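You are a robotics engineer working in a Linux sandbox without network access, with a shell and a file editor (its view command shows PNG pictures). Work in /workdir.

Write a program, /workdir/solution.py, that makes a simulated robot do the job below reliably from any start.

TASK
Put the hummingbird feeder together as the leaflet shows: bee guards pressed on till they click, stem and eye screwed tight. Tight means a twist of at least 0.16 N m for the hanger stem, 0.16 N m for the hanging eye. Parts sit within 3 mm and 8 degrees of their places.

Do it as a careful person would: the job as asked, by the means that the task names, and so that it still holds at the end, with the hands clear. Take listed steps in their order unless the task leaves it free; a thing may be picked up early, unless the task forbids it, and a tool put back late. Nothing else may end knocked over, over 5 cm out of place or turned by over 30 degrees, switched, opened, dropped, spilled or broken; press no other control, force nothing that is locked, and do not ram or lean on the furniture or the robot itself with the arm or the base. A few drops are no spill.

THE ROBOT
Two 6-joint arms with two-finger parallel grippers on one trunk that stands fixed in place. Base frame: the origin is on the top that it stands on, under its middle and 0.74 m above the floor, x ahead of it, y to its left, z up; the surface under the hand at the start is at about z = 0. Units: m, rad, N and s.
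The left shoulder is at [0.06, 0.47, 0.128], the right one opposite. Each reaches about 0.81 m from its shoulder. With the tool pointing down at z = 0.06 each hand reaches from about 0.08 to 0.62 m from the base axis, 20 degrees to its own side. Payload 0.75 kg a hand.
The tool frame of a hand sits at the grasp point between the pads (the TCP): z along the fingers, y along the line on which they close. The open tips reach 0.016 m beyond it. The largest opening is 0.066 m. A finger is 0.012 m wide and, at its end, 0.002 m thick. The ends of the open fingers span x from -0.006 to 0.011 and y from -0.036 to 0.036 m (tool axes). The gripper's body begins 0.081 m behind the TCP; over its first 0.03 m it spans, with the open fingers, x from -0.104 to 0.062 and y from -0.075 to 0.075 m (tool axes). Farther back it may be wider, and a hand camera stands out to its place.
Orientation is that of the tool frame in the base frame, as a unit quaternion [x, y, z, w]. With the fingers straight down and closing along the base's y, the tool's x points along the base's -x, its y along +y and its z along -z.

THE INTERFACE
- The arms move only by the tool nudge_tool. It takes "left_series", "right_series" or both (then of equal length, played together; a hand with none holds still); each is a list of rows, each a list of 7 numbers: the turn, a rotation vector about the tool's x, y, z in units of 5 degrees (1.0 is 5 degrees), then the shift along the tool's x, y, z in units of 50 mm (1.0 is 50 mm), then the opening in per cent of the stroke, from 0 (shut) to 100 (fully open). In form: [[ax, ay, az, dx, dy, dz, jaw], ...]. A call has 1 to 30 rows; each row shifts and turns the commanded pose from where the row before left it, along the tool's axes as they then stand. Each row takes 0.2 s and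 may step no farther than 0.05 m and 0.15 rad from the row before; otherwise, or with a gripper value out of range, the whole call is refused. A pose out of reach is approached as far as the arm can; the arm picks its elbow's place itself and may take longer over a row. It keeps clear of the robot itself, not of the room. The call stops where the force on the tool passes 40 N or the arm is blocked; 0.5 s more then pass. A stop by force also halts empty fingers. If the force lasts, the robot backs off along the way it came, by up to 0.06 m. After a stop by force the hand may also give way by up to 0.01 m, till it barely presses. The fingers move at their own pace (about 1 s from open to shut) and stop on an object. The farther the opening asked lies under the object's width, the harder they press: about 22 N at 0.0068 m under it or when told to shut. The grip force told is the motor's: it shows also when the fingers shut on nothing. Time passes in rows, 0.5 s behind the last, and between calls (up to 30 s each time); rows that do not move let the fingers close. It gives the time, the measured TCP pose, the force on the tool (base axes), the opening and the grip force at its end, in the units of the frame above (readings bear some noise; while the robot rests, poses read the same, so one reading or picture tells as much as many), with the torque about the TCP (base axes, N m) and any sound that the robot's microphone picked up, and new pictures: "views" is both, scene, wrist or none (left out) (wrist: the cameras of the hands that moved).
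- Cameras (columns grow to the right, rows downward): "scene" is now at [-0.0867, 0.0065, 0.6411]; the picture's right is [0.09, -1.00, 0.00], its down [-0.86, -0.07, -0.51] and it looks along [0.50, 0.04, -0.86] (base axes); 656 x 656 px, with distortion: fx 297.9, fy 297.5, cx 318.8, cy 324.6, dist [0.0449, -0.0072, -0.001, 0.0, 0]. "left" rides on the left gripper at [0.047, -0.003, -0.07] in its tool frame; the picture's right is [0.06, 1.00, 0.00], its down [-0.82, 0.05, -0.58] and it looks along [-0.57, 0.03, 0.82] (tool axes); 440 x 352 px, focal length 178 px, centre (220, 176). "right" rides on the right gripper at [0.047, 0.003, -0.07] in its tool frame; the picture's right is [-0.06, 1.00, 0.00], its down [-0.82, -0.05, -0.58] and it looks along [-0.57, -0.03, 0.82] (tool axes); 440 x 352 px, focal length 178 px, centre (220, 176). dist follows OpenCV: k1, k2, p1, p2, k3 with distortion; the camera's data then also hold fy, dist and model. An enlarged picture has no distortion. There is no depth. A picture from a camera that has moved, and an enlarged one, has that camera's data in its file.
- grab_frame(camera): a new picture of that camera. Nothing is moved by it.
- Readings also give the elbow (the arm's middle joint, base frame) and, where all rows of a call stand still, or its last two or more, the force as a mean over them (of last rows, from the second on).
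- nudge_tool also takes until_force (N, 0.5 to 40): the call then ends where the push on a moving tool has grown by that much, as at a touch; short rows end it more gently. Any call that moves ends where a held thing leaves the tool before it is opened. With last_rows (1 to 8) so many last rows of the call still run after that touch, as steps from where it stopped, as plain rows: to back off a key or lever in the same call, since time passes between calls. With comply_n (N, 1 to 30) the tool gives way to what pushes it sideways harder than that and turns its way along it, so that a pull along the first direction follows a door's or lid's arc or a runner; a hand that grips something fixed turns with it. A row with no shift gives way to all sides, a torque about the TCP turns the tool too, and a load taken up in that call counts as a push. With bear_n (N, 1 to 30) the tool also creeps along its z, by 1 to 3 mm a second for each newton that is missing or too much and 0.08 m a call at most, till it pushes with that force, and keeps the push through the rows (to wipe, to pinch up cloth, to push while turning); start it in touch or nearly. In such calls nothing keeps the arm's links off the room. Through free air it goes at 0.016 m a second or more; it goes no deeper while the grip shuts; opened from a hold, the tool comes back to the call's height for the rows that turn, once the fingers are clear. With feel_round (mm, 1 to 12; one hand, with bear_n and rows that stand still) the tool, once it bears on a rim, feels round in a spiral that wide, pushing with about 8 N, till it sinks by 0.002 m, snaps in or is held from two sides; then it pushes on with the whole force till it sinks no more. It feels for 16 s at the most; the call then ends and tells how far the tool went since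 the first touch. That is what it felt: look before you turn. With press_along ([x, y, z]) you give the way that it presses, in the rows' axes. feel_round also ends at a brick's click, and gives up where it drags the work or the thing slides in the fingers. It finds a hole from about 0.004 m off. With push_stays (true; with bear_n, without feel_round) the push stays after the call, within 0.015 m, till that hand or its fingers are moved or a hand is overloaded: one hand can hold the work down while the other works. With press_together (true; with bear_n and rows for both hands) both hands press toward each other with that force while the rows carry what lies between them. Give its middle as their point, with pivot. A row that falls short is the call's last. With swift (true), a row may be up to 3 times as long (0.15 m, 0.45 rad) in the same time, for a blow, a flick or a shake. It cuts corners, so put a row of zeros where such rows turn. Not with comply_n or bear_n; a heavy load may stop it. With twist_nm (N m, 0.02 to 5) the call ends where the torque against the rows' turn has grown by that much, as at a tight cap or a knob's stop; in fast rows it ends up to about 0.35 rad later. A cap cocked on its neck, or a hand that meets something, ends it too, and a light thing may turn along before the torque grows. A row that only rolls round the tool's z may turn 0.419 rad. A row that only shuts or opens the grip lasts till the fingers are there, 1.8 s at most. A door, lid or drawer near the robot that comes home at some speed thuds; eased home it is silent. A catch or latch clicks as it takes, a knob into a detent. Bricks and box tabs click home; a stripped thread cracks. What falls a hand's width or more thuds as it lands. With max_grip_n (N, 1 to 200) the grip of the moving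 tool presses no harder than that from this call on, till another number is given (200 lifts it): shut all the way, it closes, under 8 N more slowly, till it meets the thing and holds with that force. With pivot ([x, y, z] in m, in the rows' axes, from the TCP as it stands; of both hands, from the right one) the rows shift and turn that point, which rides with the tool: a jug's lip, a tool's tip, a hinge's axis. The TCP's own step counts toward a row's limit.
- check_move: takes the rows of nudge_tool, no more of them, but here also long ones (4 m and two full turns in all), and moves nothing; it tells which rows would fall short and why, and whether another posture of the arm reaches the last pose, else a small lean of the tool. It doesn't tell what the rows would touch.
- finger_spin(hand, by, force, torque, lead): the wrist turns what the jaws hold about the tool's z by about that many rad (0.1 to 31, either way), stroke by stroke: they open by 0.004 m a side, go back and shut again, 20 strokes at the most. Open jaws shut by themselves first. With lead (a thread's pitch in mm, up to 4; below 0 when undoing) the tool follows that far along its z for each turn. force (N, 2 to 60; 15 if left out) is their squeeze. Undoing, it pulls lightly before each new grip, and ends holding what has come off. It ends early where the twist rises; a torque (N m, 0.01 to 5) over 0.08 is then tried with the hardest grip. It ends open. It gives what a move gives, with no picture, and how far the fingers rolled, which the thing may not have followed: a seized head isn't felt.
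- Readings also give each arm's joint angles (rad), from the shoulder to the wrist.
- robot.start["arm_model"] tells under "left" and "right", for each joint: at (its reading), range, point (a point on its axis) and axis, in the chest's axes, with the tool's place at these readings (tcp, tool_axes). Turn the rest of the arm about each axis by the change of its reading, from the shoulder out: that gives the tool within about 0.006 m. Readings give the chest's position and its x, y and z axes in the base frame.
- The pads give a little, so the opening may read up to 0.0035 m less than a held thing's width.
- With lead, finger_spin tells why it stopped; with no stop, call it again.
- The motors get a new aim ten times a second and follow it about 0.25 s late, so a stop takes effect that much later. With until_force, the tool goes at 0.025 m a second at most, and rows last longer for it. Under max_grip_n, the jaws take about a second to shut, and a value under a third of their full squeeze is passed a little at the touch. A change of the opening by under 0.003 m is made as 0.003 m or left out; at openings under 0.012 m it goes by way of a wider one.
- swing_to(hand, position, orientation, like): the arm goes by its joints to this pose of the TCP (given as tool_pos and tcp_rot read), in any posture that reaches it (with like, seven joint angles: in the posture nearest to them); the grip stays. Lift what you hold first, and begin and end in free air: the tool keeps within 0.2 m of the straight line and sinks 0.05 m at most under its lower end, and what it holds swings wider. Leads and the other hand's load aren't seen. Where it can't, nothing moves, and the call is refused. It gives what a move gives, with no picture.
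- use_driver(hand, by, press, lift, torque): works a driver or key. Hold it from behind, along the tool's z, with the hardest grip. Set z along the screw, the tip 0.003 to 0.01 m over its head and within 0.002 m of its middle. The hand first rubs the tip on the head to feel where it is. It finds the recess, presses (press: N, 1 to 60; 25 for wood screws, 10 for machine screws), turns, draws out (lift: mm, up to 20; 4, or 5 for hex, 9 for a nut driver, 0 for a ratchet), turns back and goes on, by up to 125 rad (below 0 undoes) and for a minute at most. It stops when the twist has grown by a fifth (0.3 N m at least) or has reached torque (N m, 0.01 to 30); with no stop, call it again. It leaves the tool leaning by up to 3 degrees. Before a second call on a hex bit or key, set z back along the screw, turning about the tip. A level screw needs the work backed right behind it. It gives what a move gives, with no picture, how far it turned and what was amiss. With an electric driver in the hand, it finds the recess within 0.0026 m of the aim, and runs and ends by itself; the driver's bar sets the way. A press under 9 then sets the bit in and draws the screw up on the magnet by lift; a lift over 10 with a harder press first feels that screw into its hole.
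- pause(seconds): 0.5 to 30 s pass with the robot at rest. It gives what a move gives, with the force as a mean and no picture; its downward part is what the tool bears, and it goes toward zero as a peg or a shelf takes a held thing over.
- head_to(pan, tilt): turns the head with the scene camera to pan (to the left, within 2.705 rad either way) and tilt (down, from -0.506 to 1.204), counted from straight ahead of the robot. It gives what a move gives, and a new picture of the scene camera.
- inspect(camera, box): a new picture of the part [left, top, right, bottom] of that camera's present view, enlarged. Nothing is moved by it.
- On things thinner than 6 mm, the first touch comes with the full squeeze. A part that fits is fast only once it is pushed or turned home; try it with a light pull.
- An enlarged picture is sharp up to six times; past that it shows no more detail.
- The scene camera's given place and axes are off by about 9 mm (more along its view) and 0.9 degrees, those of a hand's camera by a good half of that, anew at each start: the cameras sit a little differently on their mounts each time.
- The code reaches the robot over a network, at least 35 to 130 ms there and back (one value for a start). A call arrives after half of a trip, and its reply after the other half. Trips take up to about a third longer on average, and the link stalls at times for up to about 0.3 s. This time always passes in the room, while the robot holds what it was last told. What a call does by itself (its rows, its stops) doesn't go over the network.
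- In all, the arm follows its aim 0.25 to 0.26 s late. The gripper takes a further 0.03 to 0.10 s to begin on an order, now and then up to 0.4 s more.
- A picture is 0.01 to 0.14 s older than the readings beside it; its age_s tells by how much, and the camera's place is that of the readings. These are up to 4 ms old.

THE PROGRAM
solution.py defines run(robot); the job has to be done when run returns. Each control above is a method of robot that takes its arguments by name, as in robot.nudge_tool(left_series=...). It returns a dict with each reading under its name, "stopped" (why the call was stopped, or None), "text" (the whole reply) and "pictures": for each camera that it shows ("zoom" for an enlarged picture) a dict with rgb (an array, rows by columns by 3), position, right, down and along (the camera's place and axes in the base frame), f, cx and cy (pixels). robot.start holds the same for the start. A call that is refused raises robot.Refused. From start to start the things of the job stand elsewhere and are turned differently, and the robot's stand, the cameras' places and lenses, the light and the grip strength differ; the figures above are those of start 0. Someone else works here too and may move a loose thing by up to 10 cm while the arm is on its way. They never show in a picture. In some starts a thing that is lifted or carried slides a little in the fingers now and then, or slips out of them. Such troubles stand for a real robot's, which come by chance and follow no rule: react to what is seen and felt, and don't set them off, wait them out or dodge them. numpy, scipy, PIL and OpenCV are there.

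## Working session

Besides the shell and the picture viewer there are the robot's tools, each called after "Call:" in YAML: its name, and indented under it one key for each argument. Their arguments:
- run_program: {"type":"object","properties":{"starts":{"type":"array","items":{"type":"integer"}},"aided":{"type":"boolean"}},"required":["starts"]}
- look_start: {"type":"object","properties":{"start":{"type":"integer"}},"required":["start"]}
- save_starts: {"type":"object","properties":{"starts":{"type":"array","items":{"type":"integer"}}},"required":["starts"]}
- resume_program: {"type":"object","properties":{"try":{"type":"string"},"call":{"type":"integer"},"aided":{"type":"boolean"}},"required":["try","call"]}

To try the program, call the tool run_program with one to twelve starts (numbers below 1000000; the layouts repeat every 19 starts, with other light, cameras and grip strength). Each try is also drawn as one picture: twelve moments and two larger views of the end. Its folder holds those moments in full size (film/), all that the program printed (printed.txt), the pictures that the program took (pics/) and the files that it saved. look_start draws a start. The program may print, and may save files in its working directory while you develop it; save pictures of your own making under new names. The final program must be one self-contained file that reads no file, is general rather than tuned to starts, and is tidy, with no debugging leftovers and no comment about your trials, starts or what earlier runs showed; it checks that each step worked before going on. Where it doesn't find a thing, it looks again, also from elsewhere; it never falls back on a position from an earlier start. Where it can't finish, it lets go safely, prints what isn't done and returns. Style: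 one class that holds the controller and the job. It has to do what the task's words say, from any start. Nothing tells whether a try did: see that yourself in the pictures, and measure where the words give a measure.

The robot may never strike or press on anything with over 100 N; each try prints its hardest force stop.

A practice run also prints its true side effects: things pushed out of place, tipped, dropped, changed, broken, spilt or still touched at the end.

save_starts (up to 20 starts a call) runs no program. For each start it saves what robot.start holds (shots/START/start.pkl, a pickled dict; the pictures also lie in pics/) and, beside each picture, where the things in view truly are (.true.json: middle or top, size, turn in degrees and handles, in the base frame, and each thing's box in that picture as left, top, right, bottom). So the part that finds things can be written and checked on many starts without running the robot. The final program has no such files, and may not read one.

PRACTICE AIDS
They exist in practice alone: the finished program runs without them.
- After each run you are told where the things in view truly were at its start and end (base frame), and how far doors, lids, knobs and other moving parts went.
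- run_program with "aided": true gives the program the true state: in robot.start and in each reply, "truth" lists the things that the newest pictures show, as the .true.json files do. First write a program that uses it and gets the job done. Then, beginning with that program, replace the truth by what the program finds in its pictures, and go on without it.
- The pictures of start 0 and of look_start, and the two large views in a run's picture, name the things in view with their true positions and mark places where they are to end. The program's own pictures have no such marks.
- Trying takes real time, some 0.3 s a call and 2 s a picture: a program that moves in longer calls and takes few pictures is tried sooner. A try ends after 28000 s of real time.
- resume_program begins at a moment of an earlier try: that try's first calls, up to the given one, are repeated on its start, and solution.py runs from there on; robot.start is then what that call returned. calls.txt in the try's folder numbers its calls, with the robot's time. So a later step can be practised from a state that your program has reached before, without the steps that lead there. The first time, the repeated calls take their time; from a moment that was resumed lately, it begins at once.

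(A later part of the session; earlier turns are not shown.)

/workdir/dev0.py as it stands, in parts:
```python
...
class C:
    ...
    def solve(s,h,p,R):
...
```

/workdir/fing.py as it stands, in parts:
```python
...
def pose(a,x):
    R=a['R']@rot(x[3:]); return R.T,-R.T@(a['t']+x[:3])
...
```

View /workdir/v/a.png

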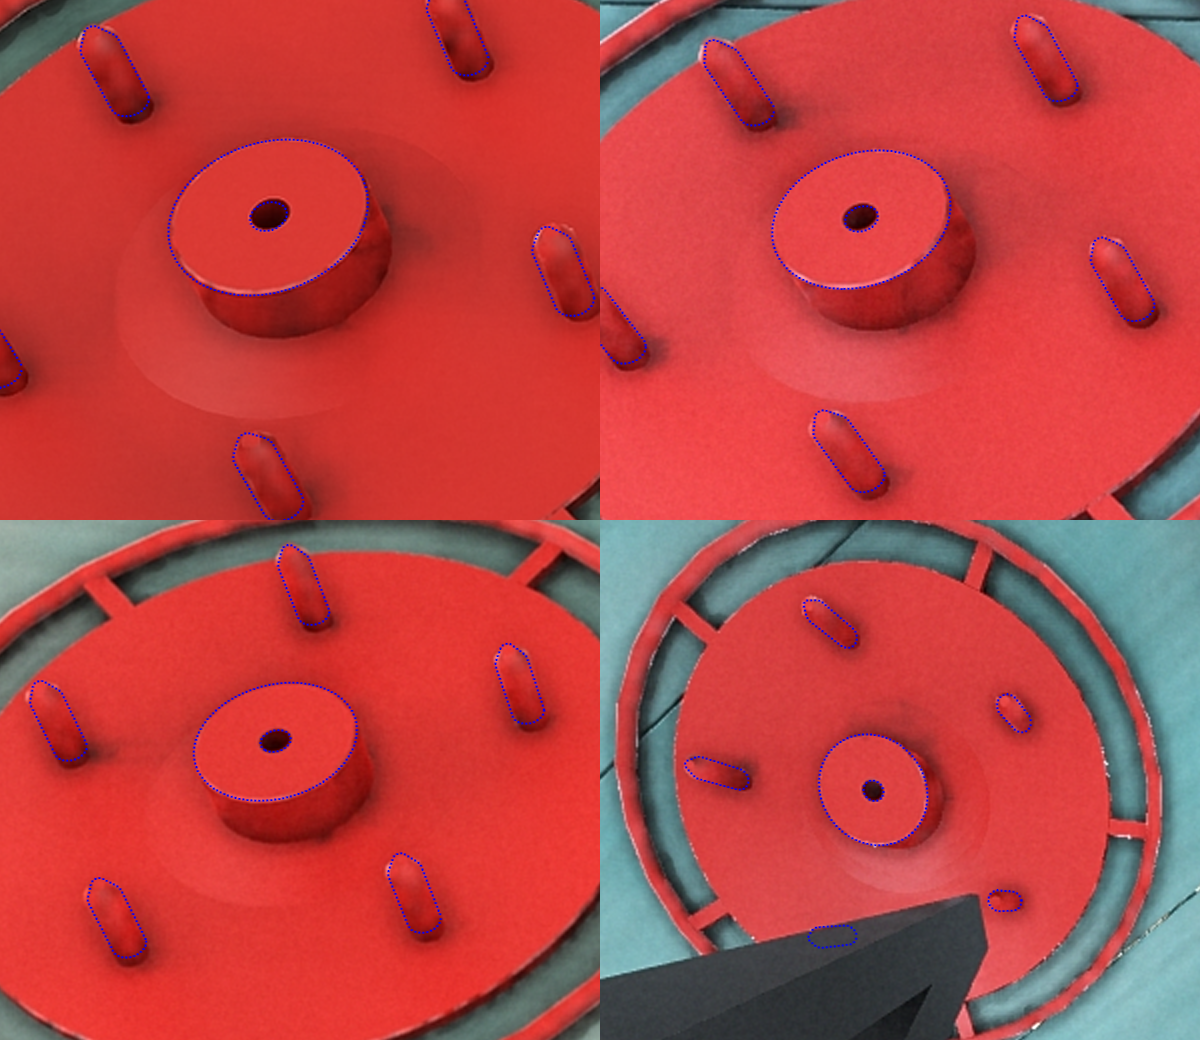

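View /workdir/v/b.png

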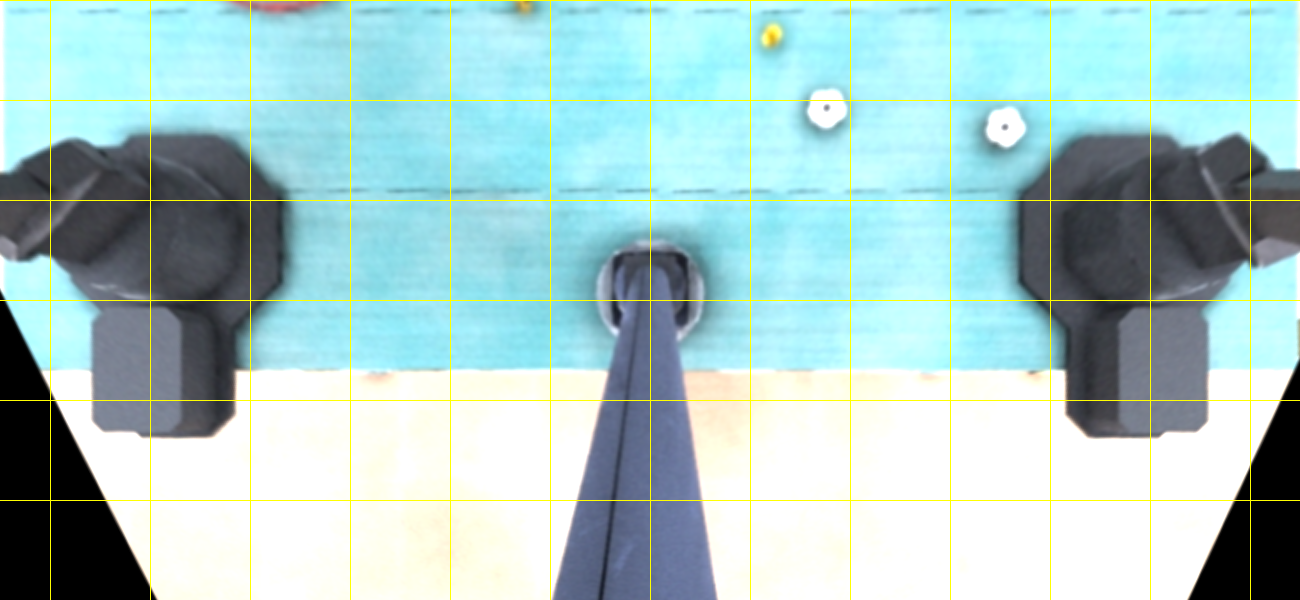

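```bash
mkdir -p /workdir/src && cd /workdir/src && cat > a_geometry.py <<'E'
"""Puts the hummingbird feeder together as its leaflet shows.

The parts are found by their colour and outline.  One Kalman filter holds the poses of all parts
and the errors of the cameras and arms, and every picture refines it.  Grasps and paths are planned
on a height map of the table, and each step is checked by sight and feel before the next begins.
"""
from types import SimpleNamespace as Record

import cv2
import numpy as np
from scipy.spatial.transform import Rotation

MM = 0.001
DEG = np.pi / 180
X, Y, Z = 0, 1, 2


# ---------------------------------------------------------------- rigid motions (4 x 4, stackable)

def shift(offset):
    offset = np.asarray(offset, float)
    T = np.tile(np.eye(4), offset.shape[:-1] + (1, 1))
    T[..., :3, 3] = offset
    return T


def rise(height):
    return shift([0, 0, height])


def turn(axis, angle):
    angle = np.asarray(angle, float)
    T = np.tile(np.eye(4), angle.shape + (1, 1))
    a, b = (axis + 1) % 3, (axis + 2) % 3
    T[..., a, a] = T[..., b, b] = np.cos(angle)
    T[..., b, a], T[..., a, b] = np.sin(angle), -np.sin(angle)
    return T


def inverse(T):
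    return np.linalg.inv(T)


def step(twist):
    """The motion of a shift (first three numbers) and a rotation vector (last three)."""
    T = shift(twist[:3])
    T[:3, :3] = Rotation.from_rotvec(twist[3:]).as_matrix()
    return T


def gap(A, B):
    """The twist that leads from A to B, in A's axes."""
    D = inverse(A) @ B
    return np.concatenate([D[..., :3, 3], Rotation.from_matrix(D[..., :3, :3]).as_rotvec()], -1)


def adjoint(T):
    R = T[:3, :3]
    return np.block([[R, np.cross(T[:3, 3], R.T).T], [np.zeros((3, 3)), R]])


def carry(T, points):
    return points @ np.swapaxes(T[..., :3, :3], -1, -2) + T[..., None, :3, 3]


def spread(T, sigma):
    """The covariance, in T's axes, of errors that are given along the base axes."""
    A = np.kron(np.eye(2), T[:3, :3].T)
    return A @ np.diag(np.square(sigma)) @ A.T


def heading(vector):
    return np.arctan2(vector[..., 1], vector[..., 0])


def lean(T):
    """The angle between a frame's z axis and the vertical."""
    return np.arccos(np.clip(T[..., 2, 2], -1, 1))


def apart(a, b):
    """The distance of two places, seen from above."""
    return np.linalg.norm(np.asarray(a)[..., :2] - np.asarray(b)[..., :2], axis=-1)


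def wrap(angle, period=2 * np.pi):
    return (angle + period / 2) % period - period / 2


# ---------------------------------------------------------------- the arms

SHOULDERS = {"left": (0.06, 0.47, 0.128), "right": (0.06, -0.47, 0.128)}
UPPER_ARM, FOREARM, HAND = (0.06, 0, 0.3), 0.3, 0.1998
JOINT_AXES = (Z, Y, Y, X, Y, X)
JOINT_LOW = np.array([-2.9, -1.7, 0.55, -2.6, 0.25, -2.9])
JOINT_HIGH = np.array([2.9, 1.12, 2.95, 2.6, 2.08, 2.9])
FRICTION = np.array([5, 9, 9, 6, 6, 6]) * 0.001  # how far each joint trails its aim, rad
SAG = np.array([0, -5, 2, 0, 0, 0]) * 0.001
DOWN = turn(Y, np.pi)
STROKE = 66 * MM
PAD_X, TIP_Z = 3 * MM, 16 * MM  # the middle of the fingertips, in the tool frame


def links(side, q):
    """The frames of the six joints and of the tool."""
    offsets = (shift(SHOULDERS[side]), np.eye(4), shift(UPPER_ARM) @ turn(Y, -np.pi / 2),
               shift([FOREARM, 0, 0]), np.eye(4), np.eye(4))
    frames, T = [], np.eye(4)
    for j, (offset, axis) in enumerate(zip(offsets, JOINT_AXES)):
        T = T @ offset @ turn(axis, q[..., j])
        frames.append(T)
    return frames + [T @ turn(Y, np.pi / 2) @ rise(HAND)]


def forward(side, q):
    return links(side, q)[-1]


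def backward(side, T):
    """The joint angles for a tool pose, elbow up."""
    wrist = T[..., :3, 3] - HAND * T[..., :3, 2] - SHOULDERS[side]
    upper, crook = np.hypot(UPPER_ARM[0], UPPER_ARM[2]), np.arctan2(UPPER_ARM[0], UPPER_ARM[2])
    span = (wrist ** 2).sum(-1) - upper ** 2 - FOREARM ** 2
    bend = np.arccos(np.clip(span / (2 * upper * FOREARM), -1, 1))
    swing = heading(wrist)
    pitch = (np.arctan2(np.hypot(wrist[..., 0], wrist[..., 1]), wrist[..., 2]) - crook
             - np.arctan2(FOREARM * np.sin(bend), upper + FOREARM * np.cos(bend)))
    M = turn(Y, np.pi / 2 - pitch - bend - crook) @ turn(Z, -swing) @ T @ turn(Y, -np.pi / 2)
    return np.stack([swing, pitch, bend + crook, np.arctan2(M[..., 1, 0], -M[..., 2, 0]),
                     np.arccos(np.clip(M[..., 0, 0], -1, 1)),
                     np.arctan2(M[..., 0, 1], M[..., 0, 2])], -1)


def reachable(q):
    return ((q > JOINT_LOW) & (q < JOINT_HIGH)).all(-1)


def box_faces(low, high, pitch):
    """Points on the faces of a box given in mm."""
    axes = [np.linspace(a, b, int((b - a) / pitch) + 2) for a, b in zip(low, high)]
    points = np.stack(np.meshgrid(*axes), -1).reshape(-1, 3)
    return points[((points == low) | (points == high)).any(1)] * MM


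GRIPPER_BODY = np.concatenate([box_faces((-104, -75, -125), (62, 75, -81), 18),
                               box_faces((30, -20, -81), (62, 20, -60), 18),
                               box_faces((-45, -45, -235), (45, 45, -125), 30)])
FOREARM_BODY = box_faces((0, -35, -35), (300, 35, 35), 35)
FINGER_SECTIONS = np.array([  # z, least x, greatest x, inner y, outer y
    [16, -2, 8, 0, 2], [-20, -14.5, 15, 3.5, 18.5], [-50, -20, 20, 6, 28], [-81, -22, 22, 0, 30]])


def fingers(width):
    """The cross sections of both fingers: [finger, section, point, xyz]."""
    depth = np.r_[0, 0.15, 0.3, 0.45, 0.6, 0.8, 1, 1.3, 1.6, 2, 2.5, 3]
    z, x0, x1, y0, y1 = (np.interp(depth, range(4), column) * MM for column in FINGER_SECTIONS.T)
    one = np.stack([np.c_[x0 + (x1 - x0) * a, y + width / 2, z]
                    for a in np.linspace(0, 1, 5) for y in (y0, y1)], 1)
    return np.stack([one, one * [1, -1, 1]])


# ---------------------------------------------------------------- the parts (sizes in mm)

def turned(profile, at=(0, 0), sides=32):
    """The corners of a convex piece with these (radius, height) pairs."""
    a = np.arange(sides) * 2 * np.pi / sides
    return np.concatenate([np.c_[at[0] + r * np.cos(a), at[1] + r * np.sin(a), np.full(sides, z)]
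                           for r, z in profile])


def around(piece, count, phase=0):
    return list(carry(turn(Z, phase + np.arange(count) * 2 * np.pi / count), piece))


def hoop(radius, tube, count):
    section = turned([(tube, 0)], (radius, 0), 12)[:, [0, 2, 1]]
    return around(np.r_[section, carry(turn(Z, 2 * np.pi / count), section)], count)


def solid(colour, sharp, rough=()):
    """A shape of convex pieces.  The outline of the rough ones is trusted less."""
    pieces = list(sharp) + list(rough)
    ends = np.cumsum([0] + [len(piece) for piece in pieces])
    points = np.concatenate(pieces) * MM
    low, high = points.min(0), points.max(0)
    return Record(colour=colour, points=points, pieces=[slice(*e) for e in zip(ends, ends[1:])],
                  trust=np.where(np.arange(len(points)) < ends[len(sharp)], 1, 0.15),
                  middle=(low + high) / 2, radius=(high - low).max() / 2, top=high[2])


PEG_CIRCLE = 57.8
STUD = turned([(2.85, 29), (2.85, 62.2), (1.9, 63.2)], sides=16)
POST = turned([(9.84, 3.6), (9.84, 28.8)])
BOWL = turned([(62, 0), (78.6, 20), (78.9, 29.1)], sides=60)
SHAPES = {
    "dish": solid("warm", [POST, STUD]),
    "bowl": solid("white", [BOWL]),
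    "stud": solid("gold", [turned([(2.85, 51), (2.85, 62.2), (1.9, 63.2)], sides=16)]),
    "cover": solid(
        "red",
        [turned([(82.8, 0), (82.8, 3.4)], sides=90), turned([(19, 0), (19, 21)])]
        + around(box_faces((80, -2.93, 0), (100.6, 2.93, 3.2), 30) / MM, 5, 36 * DEG),
        around(turned([(3.9, 0), (3.9, 25), (2.5, 28)], (PEG_CIRCLE, 0), 12), 5)
        + [piece + [0, 0, 2.5] for piece in hoop(100.64, 2.85, 40)]),
    "flower": solid(
        "white",
        [turned([(8.5, 0), (8.5, 14.5)]), turned([(12, 9.3), (12, 14.5)])]
        + around(np.r_[turned([(9.84, 9.3), (9.84, 14.5)], (8.58, 0)),
                       turned([(6.5, 6)], (6, 0))], 5)),
    "guard": solid("gold", [turned([(8.04, 0), (8.04, 9.75), (5.63, 14.7), (1, 16)])]),
    "moat": solid("red", [turned([(25.9, 0), (25.9, 20.9)], sides=60), turned([(6.5, 1), (6.5, 24)])]),
    "stem": solid("gold", [turned([(12.41, 0), (12.41, 15.7)]), turned([(6.07, 1), (6.07, 54)]),
                           turned([(8.7, 50), (8.7, 54)]),
                           turned([(2.83, 50), (2.83, 86.9), (1.9, 87.9)], sides=16)]),
    "eye": solid("gold", [turned([(10.65, 0), (10.65, 13.3)]), turned([(7.8, 1), (7.8, 17.6)])]
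                 + [piece[:, [0, 2, 1]] + [0, 0, 32.68] for piece in hoop(14.37, 2.91, 24)]),
}

# count; period: the turn about its axis after which a part looks the same (0: round);
# grips: (height on the axis, distance from the fingertips, width) for a part that stands, and lies;
# leans: the angles at which it can rest, from upright.
KINDS = {
    "dish": Record(count=1, period=0, grips=[(19, 11, 19.7)], leans=[0]),
    "cover": Record(count=1, period=72, grips=[(14, 7, 38)], leans=[0]),
    "flower": Record(count=5, period=72, grips=[(11.5, 9, 35.5), (11.5, 9, 35.5)], leans=[0]),
    "guard": Record(count=5, period=0, grips=[(6, 4.5, 16), (6, 6, 16)], leans=[0, 90]),
    "stem": Record(count=1, period=0, grips=[(9, 6, 24.8), (33, 7, 12.1)], leans=[0, 96]),
    "moat": Record(count=1, period=0, grips=[(13, 8, 51.8), (11, 8, 51.8)], leans=[0]),
    "eye": Record(count=1, period=180, grips=[(8, 5, 21.3), (32.7, 4, 34.5)], leans=[0, 104]),
}


def resting(kind, place, yaw, tilt=0.0):
    """The pose of a part that rests with its middle over a place, its axis leaning toward yaw."""
    T = turn(Z, yaw) @ turn(Y, tilt) @ turn(Z, np.pi / 2 if tilt else 0)
    shape = SHAPES[kind]
    lowest = carry(T, shape.points)[..., 2].min(-1) if tilt else 0
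    middle = carry(T, shape.middle[None])[..., 0, :]
    middle[..., 2] = lowest
    return shift(place - middle) @ T
E
cat > b_vision.py <<'E'


# ---------------------------------------------------------------- pictures

def view_of(picture, camera):
    """A picture without distortion, taken by this camera."""
    image, f = picture["rgb"], picture["f"]
    centre = np.array([picture["cx"], picture["cy"]]) - 0.5
    if picture.get("dist") is not None:
        lens = np.array([[f, 0, centre[0]], [0, picture["fy"], centre[1]], [0, 0, 1]])
        plain = np.array([[f, 0, centre[0]], [0, f, centre[1]], [0, 0, 1]])
        image = cv2.undistort(image, lens, np.array(picture["dist"], float), None, plain)
    return Record(image=cv2.GaussianBlur(image.astype(np.float32), (0, 0), 0.7), f=f, centre=centre,
                  size=np.array(image.shape[1::-1]), camera=camera, colours={})


def camera_pose(picture):
    T = shift(picture["position"])
    axes = np.c_[picture["right"], picture["down"], picture["along"]]
    T[:3, :3] = Rotation.from_matrix(axes).as_matrix()
    return T


def project(view, points):
    return points[..., :2] / np.maximum(points[..., 2:], 5 * MM) * view.f + view.centre


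def cast(view, T, pixels, height):
    """Where the rays through these pixels of a camera at T meet a level plane."""
    flat = (pixels - view.centre) / view.f
    rays = np.concatenate([flat, np.ones_like(flat[..., :1])], -1) @ T[:3, :3].T
    return T[:3, 3] + rays * (height - T[2, 3]) / np.minimum(rays[..., 2:], -0.01)


def sample(view, pixels):
    return cv2.remap(view.image, pixels.astype(np.float32), None, cv2.INTER_CUBIC,
                     borderMode=cv2.BORDER_REPLICATE)


def likeness(rgb, colour):
    """From 0 to 1, how well pixels fit a part's colour."""
    if colour == "warm":
        return np.maximum(likeness(rgb, "red"), likeness(rgb, "gold"))
    r, g, b = rgb[..., 0], rgb[..., 1], rgb[..., 2]
    top = np.maximum(np.maximum(r, g), np.maximum(b, 0)) + 10
    if colour == "red":
        score = np.minimum((r - np.maximum(g, b)) / top - 0.25, 0.25 - (g - b) / top) / 0.06
    elif colour == "gold":
        score = np.minimum((np.minimum(r, g) - b) / top - 0.14, 0.45 - (r - g) / top) / 0.04
    else:
        score = np.minimum((np.minimum(np.minimum(r, g), b) / top - 0.8) / 0.03, (top - 120) / 15)
    return 1 / (1 + np.exp(-np.clip(score, -20, 20)))


def colour_map(view, colour):
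    if colour not in view.colours:
        view.colours[colour] = likeness(view.image, colour)
    return view.colours[colour]


def paint(image, corners, value=1):
    """Fills the convex hull of some pixel places."""
    hull = cv2.convexHull(np.round(np.clip(corners, -4000, 4000) * 8).astype(np.int32))
    cv2.fillConvexPoly(image, hull, value, shift=3)


def silhouette(view, shape, T, mask):
    """Adds a shape at T (camera frame) to a mask."""
    points = carry(T, shape.points)
    pixels = project(view, points)
    for piece in shape.pieces:
        if points[piece, 2].min() > 5 * MM:
            paint(mask, pixels[piece])
    return mask


def grown(mask, radius):
    return cv2.dilate(mask, cv2.getStructuringElement(cv2.MORPH_ELLIPSE, (2 * radius + 1,) * 2))


def outline(view, shape, T, hidden):
    """The visible outline of a shape: its points on the shape, pixels, normals and weights."""
    points = carry(T, shape.points)
    pixels = project(view, points).astype(np.float32)
    own = np.zeros(2 * view.size[::-1], np.uint8)
    a, b = [np.zeros(0, int)], [np.zeros(0, int)]
    for piece in shape.pieces:
        if points[piece, 2].min() > 10 * MM:
            hull = cv2.convexHull(pixels[piece], returnPoints=False)[:, 0] + piece.start
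            paint(own, pixels[hull] * 2 + 0.5)
            a.append(hull)
            b.append(np.roll(hull, -1))
    a, b = np.concatenate(a), np.concatenate(b)
    run = pixels[b] - pixels[a]
    length = np.linalg.norm(run, axis=1) + 1e-9
    begins = np.r_[0, np.cumsum(length)]
    along = np.arange(0, begins[-1], 2.0)
    k = np.searchsorted(begins, along, "right") - 1
    a, b, share = a[k], b[k], ((along - begins[k]) / length[k])[:, None]
    at = pixels[a] + run[k] * share
    normal = run[k][:, ::-1] * [1, -1] / length[k, None]
    keep = ((at > 4) & (at < view.size - 5)).all(1)
    for distance in (1.2, 3):
        u, v = np.clip(np.round((at + normal * distance) * 2 + 0.5), 0, 2 * view.size - 1).astype(int).T
        keep &= (own[v, u] == 0) & (hidden[v // 2, u // 2] == 0)
    share = share * points[a, 2:] / (share * points[a, 2:] + (1 - share) * points[b, 2:])
    on_shape = shape.points[a] * (1 - share) + shape.points[b] * share
    return on_shape[keep], at[keep], normal[keep], shape.trust[a][keep]


def find_edges(view, at, normal, colour, reach):
    """How far along each normal the part's colour ends, and where such an edge was found."""
    offsets = np.arange(-reach - 3, reach + 3.01, 0.5)
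    rgb = sample(view, at[:, None] + normal[:, None] * offsets[:, None])
    slope = np.linalg.norm(rgb[:, 7:-5] - rgb[:, 5:-7], axis=2)
    like = likeness(rgb, colour)
    inside = np.maximum(like[:, 2:-10], like[:, :-12])
    outside = np.minimum(like[:, 10:-2], like[:, 12:])
    score = slope * inside * (1 - outside) * np.exp(-0.5 * (offsets[6:-6] / reach) ** 2)
    score = score[:, 1:-1] * (slope[:, 1:-1] >= np.maximum(slope[:, :-2], slope[:, 2:]))
    i, k = np.arange(len(at)), score.argmax(1)
    before, peak, after = slope[i, k], slope[i, k + 1], slope[i, k + 2]
    fine = 0.25 * (before - after) / np.minimum(before - 2 * peak + after, -1e-6)
    return offsets[k + 7] + fine, score[i, k] > 4


def fit_outline(view, shape, start, expected, doubt, hidden):
    """Fits a shape's outline to a picture.  Gives the pose (camera frame), the share of the outline
    that was found, and the information matrix and vector about the twist from the expected pose."""
    scale = view.f / carry(start, shape.middle[None])[0, 2]
    prior = np.zeros((7, 7))
    prior[:6, :6] = np.linalg.inv(doubt)
    prior[6, 6] = 1 / (0.2 + 0.04 * MM * scale) ** 2  # a seventh unknown: edges that all lie too far out
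    T, swell = start, 0.0
    for reach in (3 + MM * scale, 2.5 + 0.4 * MM * scale, 3, 2):
        on_shape, at, normal, trust = outline(view, shape, T, hidden)
        total = len(at)
        if total < 10:
            return None
        offset, found = find_edges(view, at, normal, shape.colour, reach)
        on_shape, normal, trust = on_shape[found], normal[found], trust[found]
        edge = at[found] + normal * offset[found, None]
        for _ in range(3):
            points = carry(T, on_shape)
            error = ((project(view, points) - edge) * normal).sum(1) + swell
            slope = np.c_[normal, -(normal * points[:, :2]).sum(1) / points[:, 2]]
            slope = (slope * view.f / points[:, 2:]) @ T[:3, :3]
            J = np.c_[slope, np.cross(on_shape, slope), np.ones(len(error))]
            weight = 1.3 * trust / (1 + (error / (0.4 * reach)) ** 2) ** 2
            H, now = J.T @ (J * weight[:, None]), np.r_[gap(expected, T), swell]
            pull = H @ now - J.T @ (weight * error)
            change = np.linalg.solve(H + prior, pull) - now
            T, swell = T @ step(change[:6]), swell + change[6]
    link = H[:6, 6] / (H[6, 6] + prior[6, 6])
    return Record(T=T, total=total, share=(abs(error) < 0.8 + 0.15 * MM * scale).sum() / total,
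                  H=H[:6, :6] - np.outer(link, H[6, :6]), pull=pull[:6] - link * pull[6])


def match_silhouette(view, shape, poses, window, hidden):
    """The best score and pose among these poses (camera frame), shifted by up to window pixels."""
    evidence = np.where(hidden, 0, 2 * colour_map(view, shape.colour) - 1).astype(np.float32)
    square = np.ones((7, 7), np.uint8)
    best = -1.0, poses[0]
    for T in poses:
        pixels = project(view, carry(T, shape.points))
        low, high = np.maximum(pixels.min(0), 0), np.minimum(pixels.max(0), view.size)
        if (high - low).min() < 3:
            continue
        cell = max(1, (high - low).max() / (160 if shape.radius > 0.06 else 56))
        corner, margin = low - 4 * cell, int(np.ceil(window / cell))
        size = np.ceil((high - low) / cell + 8).astype(int)
        mask = np.zeros(size[::-1], np.uint8)
        for piece in shape.pieces:
            paint(mask, (pixels[piece] - corner) / cell)
        inner, outer = mask - 0.8 * cv2.erode(mask, square), cv2.dilate(mask, square) - mask
        template = (inner / max(inner.sum(), 1) - outer / max(outer.sum(), 1)) / 2
        area = cv2.warpAffine(evidence, np.c_[np.eye(2) * cell, corner - margin * cell],
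                              tuple(size + 2 * margin), flags=cv2.INTER_LINEAR | cv2.WARP_INVERSE_MAP)
        _, score, _, at = cv2.minMaxLoc(cv2.matchTemplate(area, template.astype(np.float32), cv2.TM_CCORR))
        if score > best[0]:
            depth = carry(T, shape.middle[None])[0, 2]
            best = score, shift(np.r_[(np.array(at) - margin) * cell * depth / view.f, 0]) @ T
    return best


# ---------------------------------------------------------------- the map of the table

CELL = 2.5 * MM
MAP_CORNER = np.array([-0.3, -0.9])
MAP_PLACES = np.stack(np.meshgrid(MAP_CORNER[0] + CELL * np.arange(480),
                                  MAP_CORNER[1] + CELL * np.arange(720)), -1)


def look_up(chart, points):
    cells = ((points[..., :2] - MAP_CORNER) / CELL + 0.5).astype(int)
    return chart[np.clip(cells[..., 1], 0, chart.shape[0] - 1), np.clip(cells[..., 0], 0, chart.shape[1] - 1)]


def robot_heights():
    """The camera's pole and the bases of the arms."""
    heights = np.zeros(MAP_PLACES.shape[:2], np.float32)
    for radius, height in ((0.054, 0.015), (0.04, 0.05), (0.024, 1.0)):
        heights[apart(MAP_PLACES, (0, 0)) < radius] = height
    for shoulder in SHOULDERS.values():
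        offset = MAP_PLACES - shoulder[:2]
        heights[(offset[..., 0] < 0) & (abs(offset[..., 1]) < 0.06)] = 0.09
        for radius, height in ((0.108, 0.025), (0.075, 0.08), (0.06, 0.19)):
            heights = np.maximum(heights, np.float32(height) * (apart(MAP_PLACES, shoulder) < radius))
    return heights


def backdrop_heights(view, T):
    """The leaflet, which leans back, and whatever else ends the free table at its far side."""
    places = np.concatenate([MAP_PLACES, np.zeros_like(MAP_PLACES[..., :1])], -1)
    rgb = sample(view, project(view, carry(inverse(T), places)))
    hue = rgb / (rgb.sum(-1, keepdims=True) + 1)
    x, y = MAP_PLACES[..., 0], MAP_PLACES[..., 1]
    table = np.median(hue[(x > 0.08) & (x < 0.4) & (abs(y) < 0.35)], 0) - 1 / 3
    other = ((hue - 1 / 3) @ table < 0.4 * table @ table) & (x > 0.3) & (abs(y) < 0.62)
    other = cv2.morphologyEx(other.astype(np.uint8), cv2.MORPH_OPEN, np.ones((9, 9), np.uint8))
    other[:, -1] = 1
    labels = cv2.connectedComponents(other)[1]
    front = x[0, (labels == labels[0, -1]).argmax(1)].astype(np.float32)
    front = cv2.erode(front[:, None], np.ones((13, 1), np.uint8))
    return np.where(x > front, np.minimum(0.02 + 4.5 * (x - front), 0.3), 0).astype(np.float32)
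E
```

```text
(no output)
```

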